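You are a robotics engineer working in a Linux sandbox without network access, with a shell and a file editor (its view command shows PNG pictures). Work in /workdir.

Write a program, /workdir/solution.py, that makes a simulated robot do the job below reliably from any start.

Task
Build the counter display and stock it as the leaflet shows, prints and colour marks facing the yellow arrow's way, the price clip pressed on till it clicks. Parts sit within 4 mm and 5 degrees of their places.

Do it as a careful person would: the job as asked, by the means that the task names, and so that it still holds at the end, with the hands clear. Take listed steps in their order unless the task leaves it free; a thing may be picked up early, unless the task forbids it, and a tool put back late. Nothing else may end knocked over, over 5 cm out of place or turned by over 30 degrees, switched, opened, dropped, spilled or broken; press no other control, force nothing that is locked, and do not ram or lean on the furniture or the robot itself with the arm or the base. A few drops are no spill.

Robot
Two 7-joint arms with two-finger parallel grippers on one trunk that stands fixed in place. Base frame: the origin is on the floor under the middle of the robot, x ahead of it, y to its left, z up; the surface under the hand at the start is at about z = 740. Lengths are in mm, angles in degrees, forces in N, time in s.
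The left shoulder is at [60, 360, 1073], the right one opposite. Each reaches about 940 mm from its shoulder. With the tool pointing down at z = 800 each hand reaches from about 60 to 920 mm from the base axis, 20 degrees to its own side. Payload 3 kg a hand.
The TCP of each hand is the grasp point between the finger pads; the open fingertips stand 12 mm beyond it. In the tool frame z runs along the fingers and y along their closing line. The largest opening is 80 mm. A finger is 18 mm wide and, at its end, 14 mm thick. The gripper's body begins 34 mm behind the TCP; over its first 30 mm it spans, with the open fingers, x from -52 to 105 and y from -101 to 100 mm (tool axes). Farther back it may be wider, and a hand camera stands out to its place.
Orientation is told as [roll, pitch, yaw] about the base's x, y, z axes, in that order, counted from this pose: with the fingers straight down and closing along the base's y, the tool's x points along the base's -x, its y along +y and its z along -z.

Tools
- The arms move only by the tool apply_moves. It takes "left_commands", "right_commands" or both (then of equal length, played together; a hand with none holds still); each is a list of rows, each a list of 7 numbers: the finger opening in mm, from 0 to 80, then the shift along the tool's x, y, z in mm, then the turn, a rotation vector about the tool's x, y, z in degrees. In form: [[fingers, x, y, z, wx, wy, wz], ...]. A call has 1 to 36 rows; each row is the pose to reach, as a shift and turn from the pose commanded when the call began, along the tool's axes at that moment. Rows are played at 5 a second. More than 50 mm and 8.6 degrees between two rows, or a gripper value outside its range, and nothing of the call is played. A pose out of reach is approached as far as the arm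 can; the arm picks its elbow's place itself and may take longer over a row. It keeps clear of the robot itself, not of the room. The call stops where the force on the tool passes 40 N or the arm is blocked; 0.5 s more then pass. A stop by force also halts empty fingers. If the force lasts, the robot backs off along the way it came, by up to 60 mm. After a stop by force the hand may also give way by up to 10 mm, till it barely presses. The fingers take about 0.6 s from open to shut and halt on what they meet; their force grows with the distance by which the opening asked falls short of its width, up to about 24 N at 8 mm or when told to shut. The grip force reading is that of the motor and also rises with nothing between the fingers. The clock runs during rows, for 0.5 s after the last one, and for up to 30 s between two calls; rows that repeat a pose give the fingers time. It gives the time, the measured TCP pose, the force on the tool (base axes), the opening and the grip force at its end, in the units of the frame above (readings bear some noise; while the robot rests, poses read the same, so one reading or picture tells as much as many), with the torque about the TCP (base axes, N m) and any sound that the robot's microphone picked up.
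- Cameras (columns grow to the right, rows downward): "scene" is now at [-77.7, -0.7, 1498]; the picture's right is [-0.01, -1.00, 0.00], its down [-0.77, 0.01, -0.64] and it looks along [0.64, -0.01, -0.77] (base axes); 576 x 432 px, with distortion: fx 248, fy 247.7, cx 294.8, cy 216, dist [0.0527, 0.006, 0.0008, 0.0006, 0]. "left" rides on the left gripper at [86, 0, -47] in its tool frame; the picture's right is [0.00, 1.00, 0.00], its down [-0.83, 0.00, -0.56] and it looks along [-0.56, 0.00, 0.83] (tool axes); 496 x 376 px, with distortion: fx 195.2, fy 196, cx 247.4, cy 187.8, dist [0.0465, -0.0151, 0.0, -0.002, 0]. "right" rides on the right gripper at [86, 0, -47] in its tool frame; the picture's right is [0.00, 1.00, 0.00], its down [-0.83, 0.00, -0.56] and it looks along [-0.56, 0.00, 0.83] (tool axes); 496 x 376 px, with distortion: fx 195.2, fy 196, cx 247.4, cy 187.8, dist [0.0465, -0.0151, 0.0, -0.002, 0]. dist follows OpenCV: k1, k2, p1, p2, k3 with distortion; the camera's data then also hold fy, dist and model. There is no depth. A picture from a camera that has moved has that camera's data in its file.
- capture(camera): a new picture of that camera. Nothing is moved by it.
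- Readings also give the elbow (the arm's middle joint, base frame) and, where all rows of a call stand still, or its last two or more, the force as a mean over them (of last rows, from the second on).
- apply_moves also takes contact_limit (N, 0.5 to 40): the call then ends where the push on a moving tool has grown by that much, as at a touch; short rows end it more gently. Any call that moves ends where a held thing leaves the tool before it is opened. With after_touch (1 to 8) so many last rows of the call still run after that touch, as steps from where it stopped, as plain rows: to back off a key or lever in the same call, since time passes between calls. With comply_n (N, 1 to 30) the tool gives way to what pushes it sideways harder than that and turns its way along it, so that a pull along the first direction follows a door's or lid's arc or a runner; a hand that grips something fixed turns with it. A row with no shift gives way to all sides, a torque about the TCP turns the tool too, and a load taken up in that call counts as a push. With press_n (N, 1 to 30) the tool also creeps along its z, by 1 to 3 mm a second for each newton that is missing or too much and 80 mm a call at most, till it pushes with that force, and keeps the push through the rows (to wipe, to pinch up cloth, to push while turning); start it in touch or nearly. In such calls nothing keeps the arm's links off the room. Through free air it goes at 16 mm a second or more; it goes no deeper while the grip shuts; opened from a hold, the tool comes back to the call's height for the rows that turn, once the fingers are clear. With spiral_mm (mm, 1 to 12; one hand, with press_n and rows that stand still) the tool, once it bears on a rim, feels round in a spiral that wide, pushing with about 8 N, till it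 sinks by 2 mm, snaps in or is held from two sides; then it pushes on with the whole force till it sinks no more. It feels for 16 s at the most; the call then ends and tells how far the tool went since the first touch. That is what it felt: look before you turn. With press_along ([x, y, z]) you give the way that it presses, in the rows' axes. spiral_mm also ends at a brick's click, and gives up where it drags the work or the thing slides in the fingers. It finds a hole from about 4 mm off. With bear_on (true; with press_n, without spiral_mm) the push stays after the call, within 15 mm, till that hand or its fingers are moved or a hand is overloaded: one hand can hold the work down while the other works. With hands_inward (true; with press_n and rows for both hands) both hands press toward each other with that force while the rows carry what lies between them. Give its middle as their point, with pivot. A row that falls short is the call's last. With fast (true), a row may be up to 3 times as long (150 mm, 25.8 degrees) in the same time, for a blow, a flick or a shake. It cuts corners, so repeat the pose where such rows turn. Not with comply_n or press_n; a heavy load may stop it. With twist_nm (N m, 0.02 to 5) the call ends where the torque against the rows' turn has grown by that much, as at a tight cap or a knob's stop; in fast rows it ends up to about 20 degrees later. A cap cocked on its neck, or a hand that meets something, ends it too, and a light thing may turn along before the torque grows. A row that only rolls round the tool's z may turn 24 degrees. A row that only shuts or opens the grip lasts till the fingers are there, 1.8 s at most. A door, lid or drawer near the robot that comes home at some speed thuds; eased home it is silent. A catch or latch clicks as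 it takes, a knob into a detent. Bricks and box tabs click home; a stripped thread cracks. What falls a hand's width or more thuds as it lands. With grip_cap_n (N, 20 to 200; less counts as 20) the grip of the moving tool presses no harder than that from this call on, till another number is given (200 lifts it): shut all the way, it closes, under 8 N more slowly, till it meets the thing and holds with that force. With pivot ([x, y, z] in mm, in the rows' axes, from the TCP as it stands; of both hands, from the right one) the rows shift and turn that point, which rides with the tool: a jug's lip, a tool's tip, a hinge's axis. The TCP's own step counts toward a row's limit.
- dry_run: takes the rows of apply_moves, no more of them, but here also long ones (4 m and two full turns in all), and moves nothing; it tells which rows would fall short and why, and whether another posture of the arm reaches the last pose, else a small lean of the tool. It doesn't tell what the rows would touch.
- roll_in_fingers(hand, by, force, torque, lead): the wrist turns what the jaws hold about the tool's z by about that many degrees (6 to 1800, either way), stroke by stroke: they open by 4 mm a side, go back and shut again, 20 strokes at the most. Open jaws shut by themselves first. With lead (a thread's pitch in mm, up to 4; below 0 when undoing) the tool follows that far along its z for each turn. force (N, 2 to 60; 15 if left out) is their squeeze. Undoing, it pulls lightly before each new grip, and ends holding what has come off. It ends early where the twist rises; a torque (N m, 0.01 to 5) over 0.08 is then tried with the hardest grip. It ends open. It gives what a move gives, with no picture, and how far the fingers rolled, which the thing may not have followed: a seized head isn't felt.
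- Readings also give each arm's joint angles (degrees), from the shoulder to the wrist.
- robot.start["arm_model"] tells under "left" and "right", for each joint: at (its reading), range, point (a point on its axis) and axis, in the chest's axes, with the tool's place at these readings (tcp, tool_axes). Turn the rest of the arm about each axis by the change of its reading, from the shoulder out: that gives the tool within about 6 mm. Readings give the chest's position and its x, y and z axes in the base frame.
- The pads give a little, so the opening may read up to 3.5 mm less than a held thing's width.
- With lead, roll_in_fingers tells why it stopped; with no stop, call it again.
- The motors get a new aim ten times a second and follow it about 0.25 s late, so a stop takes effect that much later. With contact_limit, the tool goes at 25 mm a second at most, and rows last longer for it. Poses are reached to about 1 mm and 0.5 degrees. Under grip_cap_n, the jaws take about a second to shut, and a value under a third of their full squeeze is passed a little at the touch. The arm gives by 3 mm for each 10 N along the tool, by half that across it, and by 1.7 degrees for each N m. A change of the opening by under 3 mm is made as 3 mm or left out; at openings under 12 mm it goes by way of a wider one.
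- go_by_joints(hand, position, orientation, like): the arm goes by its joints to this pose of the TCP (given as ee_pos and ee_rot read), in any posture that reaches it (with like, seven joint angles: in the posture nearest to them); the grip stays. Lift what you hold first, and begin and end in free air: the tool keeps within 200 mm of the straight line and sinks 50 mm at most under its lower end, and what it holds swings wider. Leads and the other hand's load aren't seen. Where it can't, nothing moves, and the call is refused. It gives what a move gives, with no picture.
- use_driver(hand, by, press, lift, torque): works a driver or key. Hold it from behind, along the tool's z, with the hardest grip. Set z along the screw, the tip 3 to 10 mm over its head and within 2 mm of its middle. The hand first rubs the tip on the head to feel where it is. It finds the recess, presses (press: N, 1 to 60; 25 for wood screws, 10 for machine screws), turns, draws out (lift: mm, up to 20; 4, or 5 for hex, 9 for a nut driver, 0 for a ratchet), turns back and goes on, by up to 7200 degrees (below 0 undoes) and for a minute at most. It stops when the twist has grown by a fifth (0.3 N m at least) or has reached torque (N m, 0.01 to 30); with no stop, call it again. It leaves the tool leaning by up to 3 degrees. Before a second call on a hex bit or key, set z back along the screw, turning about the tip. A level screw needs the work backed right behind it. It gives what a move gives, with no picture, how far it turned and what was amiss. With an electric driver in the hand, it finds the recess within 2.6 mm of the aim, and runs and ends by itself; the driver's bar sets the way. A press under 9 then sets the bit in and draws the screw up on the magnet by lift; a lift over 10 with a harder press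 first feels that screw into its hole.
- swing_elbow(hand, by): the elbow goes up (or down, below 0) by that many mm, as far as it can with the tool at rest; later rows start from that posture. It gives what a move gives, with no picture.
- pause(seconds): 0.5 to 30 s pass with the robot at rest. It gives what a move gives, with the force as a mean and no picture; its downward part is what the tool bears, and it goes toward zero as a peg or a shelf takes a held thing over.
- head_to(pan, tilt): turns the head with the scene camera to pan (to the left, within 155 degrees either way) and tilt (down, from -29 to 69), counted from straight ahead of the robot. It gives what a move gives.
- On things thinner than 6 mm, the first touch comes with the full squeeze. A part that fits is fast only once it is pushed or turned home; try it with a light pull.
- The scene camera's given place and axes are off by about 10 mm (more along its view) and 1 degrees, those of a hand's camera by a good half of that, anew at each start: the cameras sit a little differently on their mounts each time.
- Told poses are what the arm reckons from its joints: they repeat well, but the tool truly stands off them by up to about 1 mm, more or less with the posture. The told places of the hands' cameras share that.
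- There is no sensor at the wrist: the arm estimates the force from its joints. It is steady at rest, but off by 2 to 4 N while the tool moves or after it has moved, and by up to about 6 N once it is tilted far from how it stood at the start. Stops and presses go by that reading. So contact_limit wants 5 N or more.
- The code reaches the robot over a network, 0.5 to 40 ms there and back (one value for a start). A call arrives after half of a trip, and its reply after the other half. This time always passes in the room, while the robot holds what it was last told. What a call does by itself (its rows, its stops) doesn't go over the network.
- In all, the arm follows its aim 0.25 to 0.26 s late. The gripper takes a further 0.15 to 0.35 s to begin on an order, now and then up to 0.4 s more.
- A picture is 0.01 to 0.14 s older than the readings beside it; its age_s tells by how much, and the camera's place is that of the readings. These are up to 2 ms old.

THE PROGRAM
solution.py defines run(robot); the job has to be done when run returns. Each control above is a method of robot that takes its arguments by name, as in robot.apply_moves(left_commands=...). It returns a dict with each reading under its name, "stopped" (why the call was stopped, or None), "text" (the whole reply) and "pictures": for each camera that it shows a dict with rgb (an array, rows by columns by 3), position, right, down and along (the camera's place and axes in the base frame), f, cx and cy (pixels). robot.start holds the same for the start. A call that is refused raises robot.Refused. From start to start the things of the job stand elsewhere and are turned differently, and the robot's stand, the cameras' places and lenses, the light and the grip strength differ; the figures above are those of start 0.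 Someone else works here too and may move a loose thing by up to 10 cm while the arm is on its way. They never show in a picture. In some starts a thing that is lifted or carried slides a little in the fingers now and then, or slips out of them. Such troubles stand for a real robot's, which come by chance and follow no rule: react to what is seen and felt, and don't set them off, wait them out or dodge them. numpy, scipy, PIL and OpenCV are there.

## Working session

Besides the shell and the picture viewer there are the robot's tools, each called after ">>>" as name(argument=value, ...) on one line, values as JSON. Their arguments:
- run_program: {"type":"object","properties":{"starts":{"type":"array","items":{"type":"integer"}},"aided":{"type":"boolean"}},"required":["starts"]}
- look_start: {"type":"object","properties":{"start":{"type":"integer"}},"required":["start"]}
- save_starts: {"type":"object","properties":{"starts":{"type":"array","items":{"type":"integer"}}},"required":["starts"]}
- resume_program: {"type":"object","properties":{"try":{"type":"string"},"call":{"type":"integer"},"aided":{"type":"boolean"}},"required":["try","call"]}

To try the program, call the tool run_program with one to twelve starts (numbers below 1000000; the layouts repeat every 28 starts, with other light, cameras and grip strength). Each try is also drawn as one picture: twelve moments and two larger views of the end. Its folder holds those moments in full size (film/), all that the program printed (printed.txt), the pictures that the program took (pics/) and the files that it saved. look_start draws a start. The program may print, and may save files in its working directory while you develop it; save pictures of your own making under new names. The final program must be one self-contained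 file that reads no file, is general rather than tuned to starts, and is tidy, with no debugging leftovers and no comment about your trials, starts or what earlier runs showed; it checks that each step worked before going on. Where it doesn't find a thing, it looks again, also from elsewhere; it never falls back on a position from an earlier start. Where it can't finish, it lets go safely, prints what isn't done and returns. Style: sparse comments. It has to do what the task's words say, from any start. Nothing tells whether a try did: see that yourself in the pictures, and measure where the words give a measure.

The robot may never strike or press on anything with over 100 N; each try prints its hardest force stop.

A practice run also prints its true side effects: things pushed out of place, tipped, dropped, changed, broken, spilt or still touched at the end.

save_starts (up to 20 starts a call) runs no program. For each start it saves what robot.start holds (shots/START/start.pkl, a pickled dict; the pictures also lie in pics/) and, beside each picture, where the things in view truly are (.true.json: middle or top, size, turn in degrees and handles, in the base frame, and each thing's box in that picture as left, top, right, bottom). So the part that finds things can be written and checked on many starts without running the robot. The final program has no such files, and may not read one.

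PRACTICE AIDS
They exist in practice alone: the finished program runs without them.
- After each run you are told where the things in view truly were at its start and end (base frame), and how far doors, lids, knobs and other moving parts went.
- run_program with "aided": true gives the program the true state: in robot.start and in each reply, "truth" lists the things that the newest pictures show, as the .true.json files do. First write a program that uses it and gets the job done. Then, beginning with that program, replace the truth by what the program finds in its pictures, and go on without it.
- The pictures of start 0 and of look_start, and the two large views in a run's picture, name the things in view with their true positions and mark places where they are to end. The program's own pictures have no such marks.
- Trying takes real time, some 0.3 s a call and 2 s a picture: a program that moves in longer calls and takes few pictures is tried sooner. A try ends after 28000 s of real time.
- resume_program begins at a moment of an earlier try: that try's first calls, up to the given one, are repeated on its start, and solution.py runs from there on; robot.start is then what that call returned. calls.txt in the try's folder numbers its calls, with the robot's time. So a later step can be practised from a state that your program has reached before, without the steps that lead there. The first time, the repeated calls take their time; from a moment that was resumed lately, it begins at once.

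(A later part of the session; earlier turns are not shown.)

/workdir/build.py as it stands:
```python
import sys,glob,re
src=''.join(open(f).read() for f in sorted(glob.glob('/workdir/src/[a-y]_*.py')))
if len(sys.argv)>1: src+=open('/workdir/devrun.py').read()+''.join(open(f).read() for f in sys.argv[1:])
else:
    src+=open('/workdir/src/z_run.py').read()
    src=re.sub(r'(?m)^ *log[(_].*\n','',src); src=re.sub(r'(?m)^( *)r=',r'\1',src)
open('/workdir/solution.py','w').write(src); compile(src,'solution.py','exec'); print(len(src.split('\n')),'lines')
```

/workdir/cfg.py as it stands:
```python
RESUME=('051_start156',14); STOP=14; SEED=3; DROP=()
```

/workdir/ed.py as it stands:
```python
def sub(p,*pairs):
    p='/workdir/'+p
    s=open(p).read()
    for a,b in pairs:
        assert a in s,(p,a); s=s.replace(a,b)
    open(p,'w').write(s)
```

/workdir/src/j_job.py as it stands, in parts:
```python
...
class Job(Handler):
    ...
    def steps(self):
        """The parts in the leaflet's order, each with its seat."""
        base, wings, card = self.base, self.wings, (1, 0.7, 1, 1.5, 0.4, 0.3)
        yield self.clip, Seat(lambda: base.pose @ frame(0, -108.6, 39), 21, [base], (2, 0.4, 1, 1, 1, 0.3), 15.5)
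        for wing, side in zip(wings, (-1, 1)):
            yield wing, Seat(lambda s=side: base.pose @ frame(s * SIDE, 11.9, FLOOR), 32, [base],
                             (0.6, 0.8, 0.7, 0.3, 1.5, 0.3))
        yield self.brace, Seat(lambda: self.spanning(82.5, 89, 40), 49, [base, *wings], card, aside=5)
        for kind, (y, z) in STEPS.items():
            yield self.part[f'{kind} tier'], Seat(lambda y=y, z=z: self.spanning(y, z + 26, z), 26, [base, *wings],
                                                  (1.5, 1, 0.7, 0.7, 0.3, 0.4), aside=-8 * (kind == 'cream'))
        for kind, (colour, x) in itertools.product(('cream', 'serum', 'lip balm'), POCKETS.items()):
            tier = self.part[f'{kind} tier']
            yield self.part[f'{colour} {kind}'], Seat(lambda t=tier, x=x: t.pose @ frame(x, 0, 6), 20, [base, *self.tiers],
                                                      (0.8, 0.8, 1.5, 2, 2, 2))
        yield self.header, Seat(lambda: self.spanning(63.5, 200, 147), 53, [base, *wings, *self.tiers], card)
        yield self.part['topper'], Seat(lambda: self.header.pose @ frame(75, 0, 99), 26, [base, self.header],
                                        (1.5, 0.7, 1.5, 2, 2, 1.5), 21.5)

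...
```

```bash
cd /workdir && echo "RESUME=None; STOP=99; SEED=3; DROP=()" > cfg.py && python - <<'E'
from ed import sub
sub('src/j_job.py',("(1.5, 1, 0.7, 0.7, 0.3, 0.4), aside","(1.5, 1, 0.7, 0.3, 0.3, 0.4), aside"))
E
python build.py && python lint.py; sed -n 1,430p solution.py
```

```text
2730 lines
attrs never read set()
[]
"""Builds the counter display and stocks it as its leaflet shows.

Every part is found by fitting a model of it to the hand cameras' pictures. A part's frame has x to
the right as a customer sees it, y to the back and z up. Lengths are in mm, angles in degrees.
"""
import collections
import copy
import functools
import itertools

import cv2
import numpy as np
from scipy.cluster.vq import kmeans2
from scipy.optimize import least_squares
from scipy.spatial import ConvexHull
from scipy.spatial.transform import Rotation

TABLE = 740.0
PLATE = 9.0
UP = np.array([0.0, 0.0, 1.0])


# ---------------------------------------------------------------- poses

def frame(x=0.0, y=0.0, z=0.0, yaw=0.0, pitch=0.0, roll=0.0):
    cr, cp, cy = np.cos(np.radians([roll, pitch, yaw]))
    sr, sp, sy = np.sin(np.radians([roll, pitch, yaw]))
    return np.array([[cy * cp, cy * sp * sr - sy * cr, cy * sp * cr + sy * sr, x],
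                     [sy * cp, sy * sp * sr + cy * cr, sy * sp * cr - cy * sr, y],
                     [-sp, cp * sr, cp * cr, z],
                     [0.0, 0.0, 0.0, 1.0]])


DOWN = np.diag([-1.0, 1.0, -1.0, 1.0])


def tool(x=0.0, y=0.0, z=0.0, yaw=0.0, pitch=0.0, roll=0.0):
    """A hand pose. Yaw is where its camera faces; with pitch the wrist leans that way."""
    return frame(x, y, z, yaw, pitch, roll) @ DOWN


def inv(pose):
    out = np.eye(4)
    out[:3, :3] = pose[:3, :3].T
    out[:3, 3] = -pose[:3, :3].T @ pose[:3, 3]
    return out


def apply(pose, points):
    return np.asarray(points, float) @ pose[:3, :3].T + pose[:3, 3]


def twist(vector):
    out = np.eye(4)
    out[:3, :3] = cv2.Rodrigues(np.radians(np.asarray(vector[3:], float)))[0]
    out[:3, 3] = vector[:3]
    return out


def untwist(pose):
    return np.r_[pose[:3, 3], Rotation.from_matrix(pose[:3, :3]).as_rotvec(degrees=True)]


def shifted(pose, by):
    out = pose.copy()
    out[:3, 3] += by
    return out


def raised(pose, by):
    return shifted(pose, by * UP)


def at_height(pose, z):
    return raised(pose, z - pose[2, 3])


def heading(vector):
    return float(np.degrees(np.arctan2(vector[1], vector[0])))


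def wrap(angle):
    return (angle + 180.0) % 360.0 - 180.0


def apart(a, b):
    """Distance and angle between two poses."""
    step = untwist(inv(a) @ b)
    return np.linalg.norm(step[:3]), np.linalg.norm(step[3:])


def between(a, b, share):
    return a @ twist(untwist(inv(a) @ b) * share)


# ---------------------------------------------------------------- shapes

COLOURS = {
    'table': (85, 105, 98), 'teal': (44, 102, 104), 'white': (210, 220, 205), 'card': (190, 198, 182),
    'plate': (102, 110, 118), 'wood': (138, 122, 90), 'flute': (74, 66, 52), 'red': (145, 48, 42),
    'pink': (200, 140, 156), 'green': (94, 158, 110), 'yellow': (200, 183, 60), 'hollow': (92, 95, 84),
    'slot': (28, 36, 34), 'clip': (175, 185, 178), 'price': (195, 183, 75), 'paper': (215, 225, 213),
    'hand': (90, 100, 100), 'label': (220, 232, 218), 'letters': (200, 165, 158), 'ink': (62, 58, 24)}
MATERIAL = {name: i for i, name in enumerate(COLOURS)}
PALETTE = np.array(list(COLOURS.values()), np.float32)


class Prism:
    """A convex outline drawn out along one axis."""

    def __init__(self, outline, axis, low, high, material, rim=None):
        outline = np.array(outline, float)
        count = len(outline)
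        across = [i for i in range(3) if i != axis]
        self.corners = np.zeros((2 * count, 3))
        self.corners[:, across] = np.tile(outline, (2, 1))
        self.corners[:, axis] = np.repeat([low, high], count)
        side = np.roll(outline, -1, 0) - outline
        out = side[:, ::-1] * [1, -1] / np.linalg.norm(side, axis=1)[:, None]
        out *= np.sign(((outline - outline.mean(0)) * out).sum(1))[:, None]
        self.normals = np.zeros((count + 2, 3))
        self.normals[:count, across] = out
        self.normals[count:, axis] = -1, 1
        self.offsets = np.r_[(out * outline).sum(1), -low, high]
        self.materials = np.array([MATERIAL[rim or material]] * count + [MATERIAL[material]] * 2)
        self.middle = self.corners.mean(0)
        self.radius = np.linalg.norm(self.corners - self.middle, axis=1).max()
        ring = np.arange(count)
        ahead = np.roll(ring, -1)
        self.round = count > 8
        self.edges = [(a, b, a, count) for a, b in zip(ring, ahead)]
        if high - low > 0.3:
            self.edges += [(a + count, b + count, a, count + 1) for a, b in zip(ring, ahead)]
            self.edges += [(b, b + count, a, b) for a, b in zip(ring, ahead)]
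        else:
            self.edges = [(a, b, count, count + 1) for a, b in zip(ring, ahead)]

    def moved(self, pose):
        out = copy.copy(self)
        out.corners, out.middle = apply(pose, self.corners), apply(pose, self.middle)
        normals = self.normals @ np.linalg.inv(pose[:3, :3])
        lengths = np.linalg.norm(normals, axis=1)
        out.normals = normals / lengths[:, None]
        out.offsets = self.offsets / lengths + out.normals @ pose[:3, 3]
        return out


def rectangle(u0, u1, v0, v1):
    return [(u0, v0), (u1, v0), (u1, v1), (u0, v1)]


def circle(u, v, radius, count=24):
    angles = np.arange(count) * 2 * np.pi / count
    radius *= 1 + (np.pi / count) ** 2 / 3
    return np.c_[u + radius * np.cos(angles), v + radius * np.sin(angles)]


def box(x0, x1, y0, y1, z0, z1, material, axis=2, rim=None):
    spans = [sorted(s) for s in ((x0, x1), (y0, y1), (z0, z1))]
    along = spans.pop(axis)
    return Prism(rectangle(*spans[0], *spans[1]), axis, *along, material, rim)


def decal(outline, axis, level, material, layer=1):
    return Prism(outline, axis, level - 0.04 * layer, level + 0.04 * layer, material)


class Shape:
    """Prisms for what the cameras see, and blocks (x0, x1, y0, y1, z0, z1) for what a hand can hit."""

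    def __init__(self, prisms, blocks=None):
        self.prisms = prisms
        if blocks is None:
            blocks = [np.c_[p.corners.min(0), p.corners.max(0)].ravel() for p in prisms]
            blocks = [b for b in blocks if (b[1::2] - b[::2]).min() > 0.5]
        blocks = np.array(blocks, float).reshape(-1, 3, 2)
        self.centres, self.halves = blocks.mean(2), abs(blocks[..., 1] - blocks[..., 0]) / 2
        self.corners = np.vstack([p.corners for p in prisms])
        self.low, self.high = self.corners.min(0), self.corners.max(0)
        self.middle = (self.low + self.high) / 2
        self.radius = np.linalg.norm(self.high - self.middle)
        self.ends = np.array([p.corners[list(e[:2])] for p in prisms for e in p.edges])
        self.faces = np.array([p.normals[list(e[2:])] for p in prisms for e in p.edges])
        self.smooth = np.array([p.round and max(e[2:]) < len(p.normals) - 2 for p in prisms for e in p.edges])


Ball = collections.namedtuple('Ball', 'middle radius')


class Thing:
    def __init__(self, name, shape, pose):
        self.name, self.shape, self.pose = name, shape, pose

    @property
    def middle(self):
        return apply(self.pose, self.shape.middle)

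    @property
    def corners(self):
        return apply(self.pose, self.shape.corners)

    @property
    def bounds(self):
        return Ball(self.middle, self.shape.radius)

    def at(self, pose):
        return Thing(self.name, self.shape, pose)


def cast(origin, rays, things):
    """Depth, thing, material and normal where unit rays first hit."""
    with np.errstate(divide='ignore', invalid='ignore'):
        depth = np.where(rays[:, 2] < -1e-3, (TABLE - origin[2]) / rays[:, 2], 1e5)
        owner = np.full(len(rays), -1)
        material = np.full(len(rays), MATERIAL['table'])
        facing = np.tile(UP, (len(rays), 1))
        for number, thing in enumerate(things):
            start = apply(inv(thing.pose), origin)
            local = rays @ thing.pose[:3, :3]
            near = np.flatnonzero(passes(start, local, thing.shape))
            if not len(near):
                continue
            local = local[near]
            for prism in thing.shape.prisms:
                some = np.flatnonzero(passes(start, local, prism))
                if not len(some):
                    continue
                slope = local[some] @ prism.normals.T
                reach = (prism.offsets - prism.normals @ start) / (slope + 1e-12)
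                entering = np.where(slope < 0, reach, -1e9)
                face, enter = entering.argmax(1), entering.max(1)
                leave = np.where(slope >= 0, reach, 1e9).min(1)
                hit = (enter < leave) & (enter > 0) & (enter < depth[near[some]])
                index, face = near[some[hit]], face[hit]
                depth[index], owner[index], material[index] = enter[hit], number, prism.materials[face]
                facing[index] = prism.normals[face] @ thing.pose[:3, :3].T
    return depth, owner, material, facing


def passes(start, rays, body):
    to = body.middle - start
    gap = to @ to - body.radius ** 2
    return rays @ to > np.sqrt(gap) if gap > 0 else np.ones(len(rays), bool)


def blocks_of(things):
    centres = np.vstack([apply(t.pose, t.shape.centres) for t in things])
    axes = np.vstack([np.tile(t.pose[:3, :3], (len(t.shape.centres), 1, 1)) for t in things])
    return centres, axes, np.vstack([t.shape.halves for t in things])


def gap_between(first, second, far=40.0):
    """A lower bound of the distance between two sets of blocks; below zero they overlap."""
    (ca, ra, ha), (cb, rb, hb) = first, second
    ea, eb = (abs(ra) @ ha[..., None])[..., 0], (abs(rb) @ hb[..., None])[..., 0]
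    i, j = np.nonzero((abs(ca[:, None] - cb) - ea[:, None] - eb).max(2) < far)
    if not len(i):
        return far
    a, b = ra[i].transpose(0, 2, 1), rb[j].transpose(0, 2, 1)
    axes = np.concatenate([a, b, np.cross(a[:, :, None], b[:, None]).reshape(-1, 9, 3)], 1)
    length = np.linalg.norm(axes, axis=2)
    gaps = (abs(axes @ (ca[i] - cb[j])[..., None]) - abs(axes @ ra[i]) @ ha[i][..., None]
            - abs(axes @ rb[j]) @ hb[j][..., None])[..., 0]
    return min(far, np.where(length > 0.05, gaps / np.maximum(length, 0.05), -1e3).max(1).min())


# ---------------------------------------------------------------- the parts

SIDE = 111.5
FLOOR = 4.0
POCKETS = {'pink': -66.0, 'green': 0.0, 'yellow': 66.0}
STEPS = {'lip balm': (-68.5, 36.0), 'serum': (-19.5, 72.0), 'cream': (29.5, 108.0)}
SIZES = {'cream': (36.0, 26.0, 84.0), 'serum': (28.0, 28.0, 78.0), 'lip balm': (22.0, 22.0, 72.0)}


def base_shape(w=117.8, d=110.2, h=36.0, wall=3.2, floor=3.0, inner=104.7, lining=2.6, stop=-82.5,
               arrow=-8.6, point=-59.0, half=30.0):
    parts = [box(-w, w, -d, d, 0, floor, 'teal'), box(-w, w, -d, wall - d, floor, h, 'teal'),
             box(-w, w, d - wall, d, floor, h, 'teal'),
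             decal([(-half, arrow), (half, arrow), (0, point)], 2, floor, 'yellow')]
    for s in (-1, 1):
        parts += [box(s * (w - wall), s * w, wall - d, d - wall, floor, h, 'teal'),
                  box(s * inner, s * (inner + lining), wall - d, d - wall, floor, h, 'white'),
                  box(s * (inner + lining), s * (w - wall), wall - d, stop, floor, h, 'teal'),
                  box(s * (inner + lining), s * (w - wall), stop, d - wall, floor, h - 8, 'slot')]
    return Shape(parts, [(-w, w, -d, d, 0, floor), (-w, w, -d, wall - d, 0, h), (-w, w, d - wall, d, 0, h),
                         (-w, -inner, -d, d, 0, h), (inner, w, -d, d, 0, h)])


def wing_shape(front=-93.1, back=93.9, post=54.1, behind=72.9, top=200.0, ledge=89.0, slot=2.7, low=170.0,
               deep=64.0, tab=10.0, rise=26.0, step=24.5):
    outlines = [rectangle(post, behind, 0, low), rectangle(post, 63.5 - slot, low, top),
                rectangle(63.5 + slot, behind, low, top), rectangle(behind, back, 0, deep),
                rectangle(behind, 82.5 - slot, deep, ledge), rectangle(82.5 + slot, back, deep, ledge)]
    for y, z in STEPS.values():
        outlines += [rectangle(front if z < 40 else y - step, post if z > 100 else y + 49 - step, 0, z),
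                     [(y - tab, z), (y + tab, z), (y + tab, z + rise - 5), (y + tab - 2.5, z + rise),
                      (y - tab + 2.5, z + rise), (y - tab, z + rise - 5)]]
    return Shape([Prism(o, 0, -2, 2, 'teal', 'flute') for o in outlines])


def slotted(height, slot, material, w=123.0, gap=2.4):
    outlines = [rectangle(-w, w, slot, height), rectangle(gap - SIDE, SIDE - gap, 0, slot),
                rectangle(-w, -SIDE - gap, 0, slot), rectangle(SIDE + gap, w, 0, slot)]
    return [Prism(o, 1, -2, 2, material, 'flute') for o in outlines]


def brace_shape(top=56.0, slot=24.0, w=123.0):
    return Shape(slotted(top, slot, 'wood', w))


def header_shape(top=100.0, slot=24.0, w=123.0, notch=92.0, left=63.0, right=87.0, bar=30.0, low=6.0, high=24.0):
    parts = slotted(notch, slot, 'card', w)
    parts += [Prism(rectangle(a, b, notch, top), 1, -2, 2, 'card', 'flute') for a, b in ((-w, left), (right, w))]
    parts += [decal(rectangle(x - bar, x + bar, low, high), 1, -2, colour) for colour, x in POCKETS.items()]
    return Shape(parts)


def topper_shape(r=27.6, face=-5.4, thick=3.0, back=5.5, w=10.0, roof=-2.0, under=-7.0, foot=-25.0, lip=3.0):
    return Shape([Prism(circle(0, 0, r, 32), 1, face, face + thick, 'red'),
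                  box(-w, w, face + thick, back, under, roof, 'red'), box(-w, w, back - lip, back, foot, under, 'red'),
                  decal(rectangle(-18, 18, -10, 10), 1, face, 'letters')],
                 [(-r, r, face, face + thick, -14, 14), (-14, 14, face, face + thick, -r, r),
                  (-21, 21, face, face + thick, -21, 21), (-w, w, face, back, foot, roof)])


def clip_shape(w=55.0, face=-5.3, back=5.3, plate=3.1, lip=3.1, roof=3.0, drop=23.5, short=14.5):
    return Shape([box(-w, w, face, face + plate, -drop, 0, 'clip'), box(-w, w, face + plate, back - lip, -roof, 0, 'clip'),
                  box(-w, w, back - lip, back, -short, 0, 'clip'),
                  decal(rectangle(2 - w, w - 2, 2 - drop, -2), 1, face, 'price'),
                  *(decal(rectangle(x - 1.1, x + 1.1, -16, -8), 1, face, 'ink', 2) for x in (-32.8, -26.0, 12.6, 24.2))])


def tier_shape(kind, w=123.4, d=23.0, h=26.0, play=0.8, mark=24.0, band=-17.3, slot=2.8, long=10.6):
    width, depth, _ = SIZES[kind]
    parts = [box(-w, w, -d, d, 0, h, 'white')]
    parts += [decal(rectangle(x - slot, x + slot, -long, long), 2, h, 'hollow') for x in (-SIDE, SIDE)]
    for colour, x in POCKETS.items():
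        u, v = width / 2 + play, depth / 2 + play
        parts += [decal(circle(x, 0, u) if kind == 'serum' else rectangle(x - u, x + u, -v, v), 2, h, 'hollow'),
                  decal(rectangle(x - mark, x + mark, -d, band), 2, h, colour),
                  decal(rectangle(x - mark, x + mark, 0, h), 1, -d, colour)]
    return Shape(parts)


def carton_shape(kind, colour, share=0.404, foot=0.315, strip=4.1, bevel=0.13):
    width, depth, height = SIZES[kind]
    u, v = width * share, depth / 2 - bevel
    return Shape([box(bevel - width / 2, width / 2 - bevel, -v, v, 0, height, colour),
                  decal(rectangle(-u, u, height * foot, height), 1, -v, 'label'),
                  decal(circle(0, height * 0.888 - width * 0.2, width * 0.2, 12), 1, -v, colour, 2),
                  decal(rectangle(-u, u, -v, strip - v), 2, height, 'label')])


def bottle_shape(colour, r=14.0, low=29.8, high=44.4, neck=52.0, cap=8.9, top=77.8):
    rings = [(r, 0, low, colour), (r, low, high, 'label'), (r, high, neck, colour), (cap, neck, top, 'label')]
    return Shape([Prism(circle(0, 0, radius), 2, z0, z1, material) for radius, z0, z1, material in rings],
                 [(-r, r, -r, r, 0, neck), (-cap, cap, -cap, cap, neck, top)])


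def goods_shape(kind, colour):
    return bottle_shape(colour) if kind == 'serum' else carton_shape(kind, colour)


CARD_SLOTS = {'brace': -35.0, 'header': 0.0, 'near wing': 35.0, 'far wing': 70.0}


def rack_shape(w=139.5, front=-129.7, back=100.0, fin=-90.0, thick=2.0, left=-5.0, right=115.0, high=25.7,
               stand=-80.0, tall=29.0, comb=50.0, wide=8.0, teeth=15.0):
    parts = [box(-w, w, front, back, -PLATE, 0, 'plate'), box(left, right, fin - thick, fin + thick, 0, high, 'wood'),
             box(stand - 30, stand + 30, fin - thick, fin + thick, 0, tall, 'wood')]
    slots = [-52.0, *CARD_SLOTS.values(), 87.0]
    for x in (-comb, comb):
        parts += [box(x - wide, x + wide, a + 2.5, b - 2.5, 0, teeth, 'wood') for a, b in zip(slots, slots[1:])]
    return Shape(parts)


def tray_shape(w=145.0, front=-160.0, back=169.0, u=140.0, near=-155.0, far=-45.0, h=12.0):
    return Shape([box(-w, w, front, back, -PLATE, 0, 'plate'), box(-u, u, near, far, 0, h, 'wood')])


def leaflet_shape():
    return Shape([box(-211.7, 211.7, 0, 3, 0, 304, 'paper')], [(-215, 215, -2.5, 160, -10, 307)])


def bench_shape():
    """The table top, its bin, the shelves and the wall, from the table's near edge before the tray."""
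    return Shape([box(-90, 1300, -1000, 1400, -80, 0, 'table'), box(170, 620, 860, 1250, 0, 110, 'white'),
                  box(520, 1300, -1000, 1400, 615, 1200, 'white'), box(780, 1300, -1000, 1400, 0, 615, 'white')])


def joined(*parts):
    """One shape of several, each given with its pose."""
    return Shape([prism.moved(pose) for shape, pose in parts for prism in shape.prisms])


@functools.cache
def forearm_shape():
    """From the elbow to the wrist's middle, with the bracket on its inner side."""
    return Shape([box(-455, -230, -75, 75, -70, 70, 'hand'), box(-230, 55, -62, 62, -62, 62, 'hand'),
                  box(-230, 55, 40, 132, -55, 55, 'hand')])


PALM = [(-23, 23, -102, 102, -70, -34), (-28, 28, -99, 99, -125, -70), (-53, -23, -18, 18, -84, -44),
        (-50, 50, -50, 50, -190, -110), (-62, 62, -100, 100, -150, -118), (-70, 70, -70, 70, -290, -190),
        (23, 80, -7, 7, -100, -68), (70, 114, -19, 19, -86, -47)]


@functools.cache
def palm_shape():
    return Shape([box(*b, 'hand') for b in PALM])


@functools.cache
def hand_shape(opening):
    """A hand with its wrist and camera, in the tool's frame."""
    parts, blocks = palm_shape().prisms[:6], PALM[:]
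    y = opening / 2
    for s in (-1, 1):
        parts += [box(-9, 9, s * y, s * (y + 14), -7, 12, 'hand'),
                  Prism([(s * (y + a), z) for a, z in ((6, -7), (15, -7), (27, -34), (12, -34))], 0, -11, 11, 'hand')]
        blocks += [(-9, 9, s * y, s * (y + 14), -5, 12), (-10, 10, s * y, s * (y + 17), -13, -5),
                   (-11, 11, s * (y + 5), s * (y + 22), -23, -13), (-11, 11, s * (y + 5), s * (y + 27), -34, -23)]
    return Shape(parts, blocks)


# ---------------------------------------------------------------- pictures

def light(facing):
    return 0.56 + 0.44 * np.clip(facing[..., 2], -0.3, 1)
```

```bash
cd /workdir && cat src/e_arm.py src/f_cell.py | grep -v "^ *log[(_]"
```

```text
# ---------------------------------------------------------------- the arms

CAMERA = np.array([86.0, 0.0, -47.0])
CAMERA_DIP = 56.0


class Arm:
    """One arm: its kinematics, its latest readings and what it holds."""

    def __init__(self, name, start):
        self.name, self.side = name, 1 if name == 'left' else -1
        model = start['arm_model'][name]
        chest, rest = np.eye(4), np.eye(4)
        chest[:3, :3], chest[:3, 3] = np.array(start['chest axes']).T, start['chest position']
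        rest[:3, :3], rest[:3, 3] = np.array(model['tool_axes']).T, model['tcp']
        self.rest, self.zero = chest @ rest, np.array(model['at'])
        self.points, self.axes = apply(chest, model['point']), np.array(model['axis']) @ chest[:3, :3].T
        self.axes /= np.linalg.norm(self.axes, axis=1)[:, None]
        self.cross = np.cross(np.eye(3), self.axes[:, None])
        self.low, self.high = np.array(model['range']).T
        self.shoulder = self.points[0]
        self.mount = np.eye(4)
        self.held = self.grip = self.width = None
        self.misses = []
        self.asked = min(80.0, start[f'{name}_grip_width'])
        self.read(start)
        self.aim, self.moves = self.pose, 0
        self.camera = inv(self.pose) @ camera_pose(start['pictures'][name])

    def read(self, reply):
        self.settle(tool(*reply[f'{self.name}_ee_pos'], *reply[f'{self.name}_ee_rot'][::-1]))
        self.joints = np.array(reply[f'{self.name}_joint angles'], float)
        self.opening = reply[f'{self.name}_grip_width']
        self.force = np.array(reply[f'{self.name}_wrist_force'], float)

    @property
    def wound(self):
        """How far the upper arm is twisted, or the forearm beyond what is usual."""
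        return max(abs(self.joints[2]), abs(self.joints[4]) - 70)

    def settle(self, pose):
        self.pose = pose
        if self.held:
            self.held.pose = pose @ self.grip

    def release(self):
        thing, self.held = self.held, None
        thing.shape = thing.usual
        return thing

    def hand(self, pose=None, opening=None):
        opening = self.opening if opening is None else opening
        return Thing(self.name, hand_shape(round(opening)), self.pose if pose is None else pose)

    def links(self, joints):
        """The tool's pose and each joint's point and axis."""
        angle = np.radians(joints - self.zero)[:, None, None]
        turns = np.tile(np.eye(4), (7, 1, 1))
        turns[:, :3, :3] += np.sin(angle) * self.cross + (1 - np.cos(angle)) * self.cross @ self.cross
        turns[:, :3, 3] = self.points - (turns[:, :3, :3] @ self.points[..., None])[..., 0]
        for i in range(1, 7):
            turns[i] = turns[i - 1] @ turns[i]
        spin = turns[:, :3, :3]
        return (turns[6] @ self.rest, (spin @ self.points[..., None])[..., 0] + turns[:, :3, 3],
                (spin @ self.axes[..., None])[..., 0])

    def forearm(self, joints):
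        _, points, axes = self.links(joints)
        along = points[4] - points[3]
        across = np.cross(axes[5], along) * self.side
        turn = np.c_[along, np.cross(across, along), across]
        pose = frame(*points[4])
        pose[:3, :3] = turn / np.linalg.norm(turn, axis=0)
        return Thing('forearm', forearm_shape(), pose)

    def angles(self, pose):
        """Yaw, pitch and roll of a hand pose, with the yaw wound as the last joint can take it."""
        turn = pose @ DOWN
        yaw, pitch, roll = heading(turn[:, 0]), heading([np.hypot(*turn[:2, 0]), -turn[2, 0]]), heading(turn[2, 2:0:-1])
        middle = heading(apply(pose, [0, 0, -150]) - self.shoulder) - 45 * self.side
        return np.array([middle + wrap(yaw - middle), pitch, roll])

    def posture(self, pose):
        """Joint angles that reach the pose with the elbow up, or None, and how strained they are."""
        ahead = heading(apply(pose, [0, 0, -150]) - self.shoulder)
        joints = np.array([-self.side * ahead, 15, 0, 110, 0, 60, self.side * (self.angles(pose)[0] - ahead)], float)
        for _ in range(40):
            now, points, axes = self.links(joints)
            error = np.r_[(pose[:3, 3] - now[:3, 3]) / 300,
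                          cv2.Rodrigues(pose[:3, :3] @ now[:3, :3].T)[0].ravel()]
            near = np.exp((self.low - joints) / 9), np.exp((joints - self.high) / 9)
            if np.abs(error).max() < 0.002:
                return joints, float((near[0] + near[1]).sum() * 4 + (joints[2] / 70) ** 2 + (joints[4] / 110) ** 2)
            jacobian = np.r_[np.cross(axes, now[:3, 3] - points).T / 300, axes.T]
            ease = 1 / (1 + 12 * (near[0] + near[1]))
            inverse = (jacobian * ease).T @ np.linalg.inv((jacobian * ease) @ jacobian.T + 1e-3 * np.eye(6))
            wish = 0.25 * (near[0] - near[1]) - 0.2 * np.radians(joints) * [0, 0, 1, 0, 0, 0, 0]
            step = np.degrees(inverse @ (error - jacobian @ wish) + wish)
            joints = np.clip(joints + step * min(1, 25 / np.abs(step).max()), self.low + 3, self.high - 3)
        return None, np.inf

    def eased(self, pose):
        """A pose, leant toward the shoulder as far as it takes to reach it."""
        ahead = frame(*pose[:3, 3], heading(pose[:3, 3] - self.shoulder))
        leant = (ahead @ frame(pitch=-lean) @ inv(ahead) @ pose for lean in (0, 8, 16, 24, 32))
        return next((option for option in leant if self.posture(option)[1] < 2.5), pose)

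    def steps(self, poses, length, turn):
        """The way through some poses, cut into steps no longer than these."""
        out = []
        for start, end in zip(poses, poses[1:]):
            first, last = self.angles(start), self.angles(end)
            count = int(np.ceil(max(np.linalg.norm(end[:3, 3] - start[:3, 3]) / length,
                                    np.abs(last - first).sum() / turn, 1e-3)))
            out += [tool(*(start[:3, 3] + s * (end[:3, 3] - start[:3, 3])), *(first + s * (last - first)))
                    for s in np.arange(1, count + 1) / count]
        return out


def watching(target, distance, azimuth, dip):
    """The hand pose whose camera looks at the target."""
    pose = tool(0, 0, 0, azimuth, dip - CAMERA_DIP)
    return shifted(pose, target - distance * frame(0, 0, 0, azimuth, dip)[:3, 0] - apply(pose, CAMERA))


# ---------------------------------------------------------------- moving about

class Trouble(Exception):
    """A step can't go on as planned."""


class Moved(Exception):
    """A thing is not where it was thought to be."""

    def __init__(self, thing, how):
        super().__init__(f'the {thing.name} {how}')
        self.thing = thing


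class Cell:
    """The robot, the things known to be around it, and ways of moving among them."""

    def __init__(self, robot):
        self.robot = robot
        self.left, self.right = self.arms = [Arm(name, robot.start) for name in ('left', 'right')]
        self.things = []
        self.sounds = []
        self.table = ConvexHull(rectangle(200, 1000, -750, 750))
        edge = max(600, *(arm.pose[0, 3] for arm in self.arms)) - 410
        self.bench = Thing('bench', bench_shape(), frame(edge, -200, TABLE))

    def other(self, arm):
        return self.right if arm is self.left else self.left

    def note(self, reply):
        self.sounds += [line for line in reply['text'].split('\n') if line.startswith('heard')]
        for arm in self.arms:
            arm.read(reply)
        return reply['stopped']

    def rows(self, arm, poses):
        rows, last = [], np.zeros(3)
        for pose in poses:
            row = untwist(inv(arm.aim) @ pose)
            around = row[3:] * (1 - 360 / max(np.linalg.norm(row[3:]), 1e-6))
            last = min(row[3:], around, key=lambda turn: np.linalg.norm(turn - last))
            rows.append([float(v) for v in (arm.asked, *row[:3], *last)])
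        return {f'{arm.name}_commands': rows}

    def move(self, arm, *poses, step=45.0, rest=1, bearing=False, **options):
        """Goes straight from pose to pose. Gives why it stopped, if it did."""
        way = []
        for start, end in zip([arm.aim, *poses], poses):
            way += arm.steps([start, end], step, 8.0) + [end] * rest
        while way:
            count = sum(1 for _ in itertools.takewhile(lambda pose: apart(arm.aim, pose)[1] < 150, way[:36]))
            part, way = way[:count], way[count:]
            stopped = self.note(self.robot.apply_moves(**self.rows(arm, part), **options))
            shift, turn = apart(part[-1], arm.pose)
            if not stopped and not bearing and (shift > 4 or turn > 2.5):
                stopped = 'fell short'
            # The pose commanded is not told, so it is tracked, and in free air drawn toward the pose measured.
            if stopped:
                arm.aim, arm.moves = arm.pose, 0
            else:
                arm.moves += not bearing
                arm.aim = part[-1] if bearing else between(part[-1], arm.pose, max(0.2, 1 / arm.moves))
            if stopped and arm.held:
                self.note(self.robot.pause(seconds=0.5))
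            self.check_grip()
            if stopped:
                return stopped
        return None

    def check_grip(self):
        for arm in self.arms:
            if arm.held and arm.opening < max(0.45 * arm.width, arm.width - 7):
                raise Moved(arm.release(), 'has left the fingers')

    def fingers(self, arm, opening, **options):
        arm.asked = opening
        self.note(self.robot.apply_moves(**self.rows(arm, [arm.aim] * 2), **options))

    def in_reach(self, arm, poses):
        way = arm.steps([arm.aim, *poses], 2000, 70)
        try:
            return 'fall short' not in self.robot.dry_run(**self.rows(arm, way[:36]))['text']
        except self.robot.Refused:
            return False

    def obstacles(self, *without):
        return blocks_of([self.bench] + [t for t in self.things if t not in without])

    def around(self, arm, *without):
        """All that an arm has to keep clear of."""
        other = self.other(arm)
        things = [t for t in self.things if t not in (arm.held, other.held, *without)]
        return blocks_of([self.bench, *things, *self.body(other)])

    def body(self, arm):
        return [arm.hand(), arm.forearm(arm.joints)] + [arm.held] * bool(arm.held)

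    def clearance(self, arm, poses, obstacles, opening=None, load=None, enough=-np.inf):
        """The least gap of a hand and its load, a (thing, grip), on the way through some poses."""
        least, skip = np.inf, 0
        for pose in [poses[0], *arm.steps(poses, 5.0, 2.0)]:
            skip -= 1
            if skip < 0:
                moving = [arm.hand(pose, opening)] + ([load[0].at(pose @ load[1])] if load else [])
                gap = gap_between(blocks_of(moving), obstacles)
                least, skip = min(least, gap), int((gap - 12) / 8)
                if least < enough:
                    break
        return least

    def elbow_room(self, arm, joints):
        return gap_between(blocks_of([arm.forearm(joints)]), self.obstacles(arm.held))

    def routes(self, arm, start, goal, obstacles, opening=None, load=None):
        """Free ways between two poses: straight, or up, across and down, or else grown at random from both ends."""
        def free(need, *poses):
            return self.clearance(arm, poses, obstacles, opening, load, need) >= need

        def passable(*way):
            postures = (arm.posture(pose)[0] for pose in arm.steps([way[0], *way], 70, 35))
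            return free(14, *way) and all(joints is not None and self.elbow_room(arm, joints) > 5 for joints in postures)

        def rises(end, need, lowest):
            ups = (arm.eased(at_height(end, height)) for height in np.arange(lowest, 1290, 18))
            return itertools.takewhile(lambda up: free(min(3, need), end, up), ups)

        first, last = (self.clearance(arm, [end], obstacles, opening, load) - 0.6 for end in (start, goal))
        need = min(14, first, last)
        if (need > 7 or apart(start, goal)[0] < 25) and free(need, start, goal):
            yield [goal]
        lowest = max(start[2, 3], goal[2, 3]) + 5
        for up, over in zip(rises(start, first, lowest), rises(goal, last, lowest)):
            middle = arm.steps([up, over], np.linalg.norm((up - over)[:3, 3]) / 1.9 + 1, 400)[0]
            out = (middle[:3, 3] - arm.shoulder) * [1, 1, 0]
            for way in ([up, over], [up, shifted(middle, out * (480 / np.linalg.norm(out) - 1)), over]):
                if passable(*way):
                    yield [*way, goal]
        random = np.random.default_rng(0)
        trees = [[[end]] + [[end, up] for up in rises(end, need, end[2, 3] + 20)]
                 for end, need in ((start, first), (goal, last))]
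        for side in (0, 1) * 120:
            way = trees[side][random.integers(len(trees[side]))]
            pose = tool(*random.normal(way[-1][:3, 3], (110, 110, 50)),
                        *random.normal(arm.angles(way[-1]) * [1, 0.6, 0.3], (35, 10, 0)))
            if pose[0, 3] > 280 and passable(way[-1], pose):
                trees[side].append([*way, pose])
                mate = min(trees[1 - side], key=lambda other: np.dot(apart(other[-1], pose), (1, 2)))
                if passable(pose, mate[-1]):
                    yield [*way, pose, *mate[::-1]][::1 - 2 * side][1:]

    def go(self, arm, goal, **options):
        """Takes a hand, with what it holds, to a pose by a free way. Gives whether it got there."""
        load = arm.held and (arm.held, arm.grip)
        for way in itertools.islice(self.routes(arm, arm.aim, goal, self.around(arm), load=load), 4):
            if self.in_reach(arm, way):
                stopped = self.move(arm, *way, **options)
                if stopped and stopped != 'fell short':
                    raise Trouble(f'the {arm.name} hand was stopped on its way: {stopped}')
                return not stopped
        return False

    def travel(self, arm, goal, **options):
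        """Goes to a pose; if need be the other hand gives way, the elbow rises, or the hand sets out from elsewhere."""
        self.make_room(arm, [goal])
        if self.go(arm, goal, **options):
            return
        afresh = self.work_free if arm.held else self.park
        for remedy, which in ((self.park, self.other(arm)), (self.raise_elbow, arm), (afresh, arm)):
            remedy(which)
            if self.go(arm, goal, **options):
                return
        raise Trouble(f'there is no free way for the {arm.name} hand')

    def work_free(self, arm):
        """Takes a hand that is hemmed in or wedged up and outward, by whatever small moves it can make."""
        other, load = self.other(arm), arm.held and (arm.held, arm.grip)
        around = self.obstacles(arm.held, other.held), blocks_of(self.body(other))
        random = np.random.default_rng(0)

        def gaps(*poses):
            return np.minimum([self.clearance(arm, poses, obstacles, load=load) for obstacles in around], 25)

        def worth(pose):
            return 2 * gaps(pose).sum() + min(pose[2, 3], 1190) + 0.4 * pose[1, 3] * arm.side

        for _ in range(20):
            here, needs = arm.aim, np.minimum(gaps(arm.aim) - 1, 10)
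            if here[2, 3] > 1150 and needs.min() == 10:
                return
            poses = [tool(*random.normal(here[:3, 3], 30), *random.normal(arm.angles(here) * [1, 0.9, 0.9], (15, 8, 3)))
                     for _ in range(80)]
            step = next((pose for pose in sorted(poses, key=worth, reverse=True)
                         if (gaps(here, pose) > needs).all() and self.in_reach(arm, [pose])), None)
            if step is None:
                return
            self.move(arm, step, rest=0, contact_limit=10)

    def swing_out(self, arm):
        """Takes a hand with its load up and round to its own side."""
        about = frame(*arm.shoulder[:2])
        turn = frame(yaw=35 * arm.side - heading(arm.aim[:3, 3] - arm.shoulder))
        self.travel(arm, arm.eased(about @ turn @ inv(about) @ at_height(arm.aim, 1100)))

    def raise_elbow(self, arm):
        try:
            self.note(self.robot.swing_elbow(hand=arm.name, by=200))
        except self.robot.Refused:
            pass

    def gap_to_other(self, arm, poses):
        """How near a hand, its load and its forearm come to the other arm in these poses."""
        mine = [arm.hand(pose, 80) for pose in poses] + [arm.held.at(pose @ arm.grip) for pose in poses if arm.held]
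        mine += [arm.forearm(joints) for joints, _ in map(arm.posture, poses) if joints is not None]
        return gap_between(blocks_of(mine), blocks_of(self.body(self.other(arm))))

    def make_room(self, arm, poses):
        if self.gap_to_other(arm, poses) < 18:
            self.park(self.other(arm))

    def park(self, arm, first=True):
        """Takes an empty hand out of the way, if need be after the other, and straightens its arm's posture."""
        goal = tool(430, 570 * arm.side, 1140)
        if arm.held:
            return
        if apart(arm.aim, goal)[0] > 10 and not self.go(arm, goal):
            if first:
                self.park(self.other(arm), False)
            if not (first and self.go(arm, goal)):
                self.work_free(arm)
                self.go(arm, goal)
        clear = not self.other(arm).held or self.gap_to_other(arm, [arm.aim, goal]) > 35
        if clear and arm.pose[2, 3] > 1100 and (arm.wound > 35 or apart(arm.aim, goal)[0] > 10):
            try:
                self.note(self.robot.go_by_joints(hand=arm.name, position=goal[:3, 3].tolist(), orientation=[0, 0, 0],
                                                  like=arm.posture(goal)[0].tolist()))
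                arm.aim, arm.moves = arm.pose, 0
            except self.robot.Refused:
                pass

    def picture(self, arm):
        picture = self.robot.capture(camera=arm.name)['pictures'][arm.name]
        other = self.other(arm)
        arm.settle(camera_pose(picture) @ inv(arm.camera))
        return View(picture, arm.name, arm.mount, [arm.hand(), other.hand(), other.forearm(other.joints)], self.table)

    def viewpoints(self, arm, points, distance, azimuth=None, dip=55, either=False, extra=(), keep_off=()):
        """Free hand poses that show these points, the best first. Extra things count as being there."""
        target = (points.min(0) + points.max(0)) / 2
        extra = list(extra)
        there = [t for t in self.things if t.name not in [e.name for e in extra]] + extra
        obstacles = blocks_of([self.bench, *there, *keep_off])
        options = []
        for turn, down, far in itertools.product(range(0, 360, 15), (20, 30, 42, 55, 68, 80), (1.0, 1.2, 1.45, 1.75, 2.1)):
            off = 0 if azimuth is None else abs(wrap(turn - azimuth))
            off = min(off, 180 - off) if either else off
            options.append(((off / 45) ** 2 + ((down - dip) / 30) ** 2 + 2.5 * (far - 1), turn, down, far))
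        found = []
        for cost, turn, down, far in sorted(options):
            if len(found) > 5 and cost > found[2][0]:
                break
            pose = watching(target, distance * far, turn, down)
            joints, strain = arm.posture(pose)
            hand = arm.hand(pose, 80)
            if strain > 2 or gap_between(blocks_of([hand, arm.forearm(joints)]), obstacles) < 22:
                continue
            eye = apply(pose, CAMERA)
            span = np.linalg.norm(points - eye, axis=1)
            rays = (points - eye) / span[:, None]
            local = rays @ frame(0, 0, 0, turn, down)[:3, :3]
            shown = (abs(local[:, 1:]) < local[:, :1] * [1.15, 0.87]).all(1)
            shown &= cast(eye, rays, [*there, hand])[0] > span - 5
            found.append((cost + strain + 7 * (1 - shown.mean()) + apart(arm.aim, pose)[1] / 400, pose))
            found.sort(key=lambda option: option[0])
        return [pose for _, pose in found]

    def aim_at(self, arm, points, distance, **wishes):
        """Takes a hand to a good place for a picture of these points."""
        if arm.wound > 70:
            self.park(arm)
        for pose in self.viewpoints(arm, np.asarray(points), distance, **wishes)[:4]:
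            try:
                self.travel(arm, pose, rest=2)
            except Trouble:
                continue
            if arm.asked < 80:
                self.fingers(arm, 80)
            return
        raise Trouble(f'the {arm.name} hand finds no place to look from')

    def look(self, arm, points, distance, **wishes):
        self.aim_at(arm, points, distance, **wishes)
        return self.picture(arm)
```

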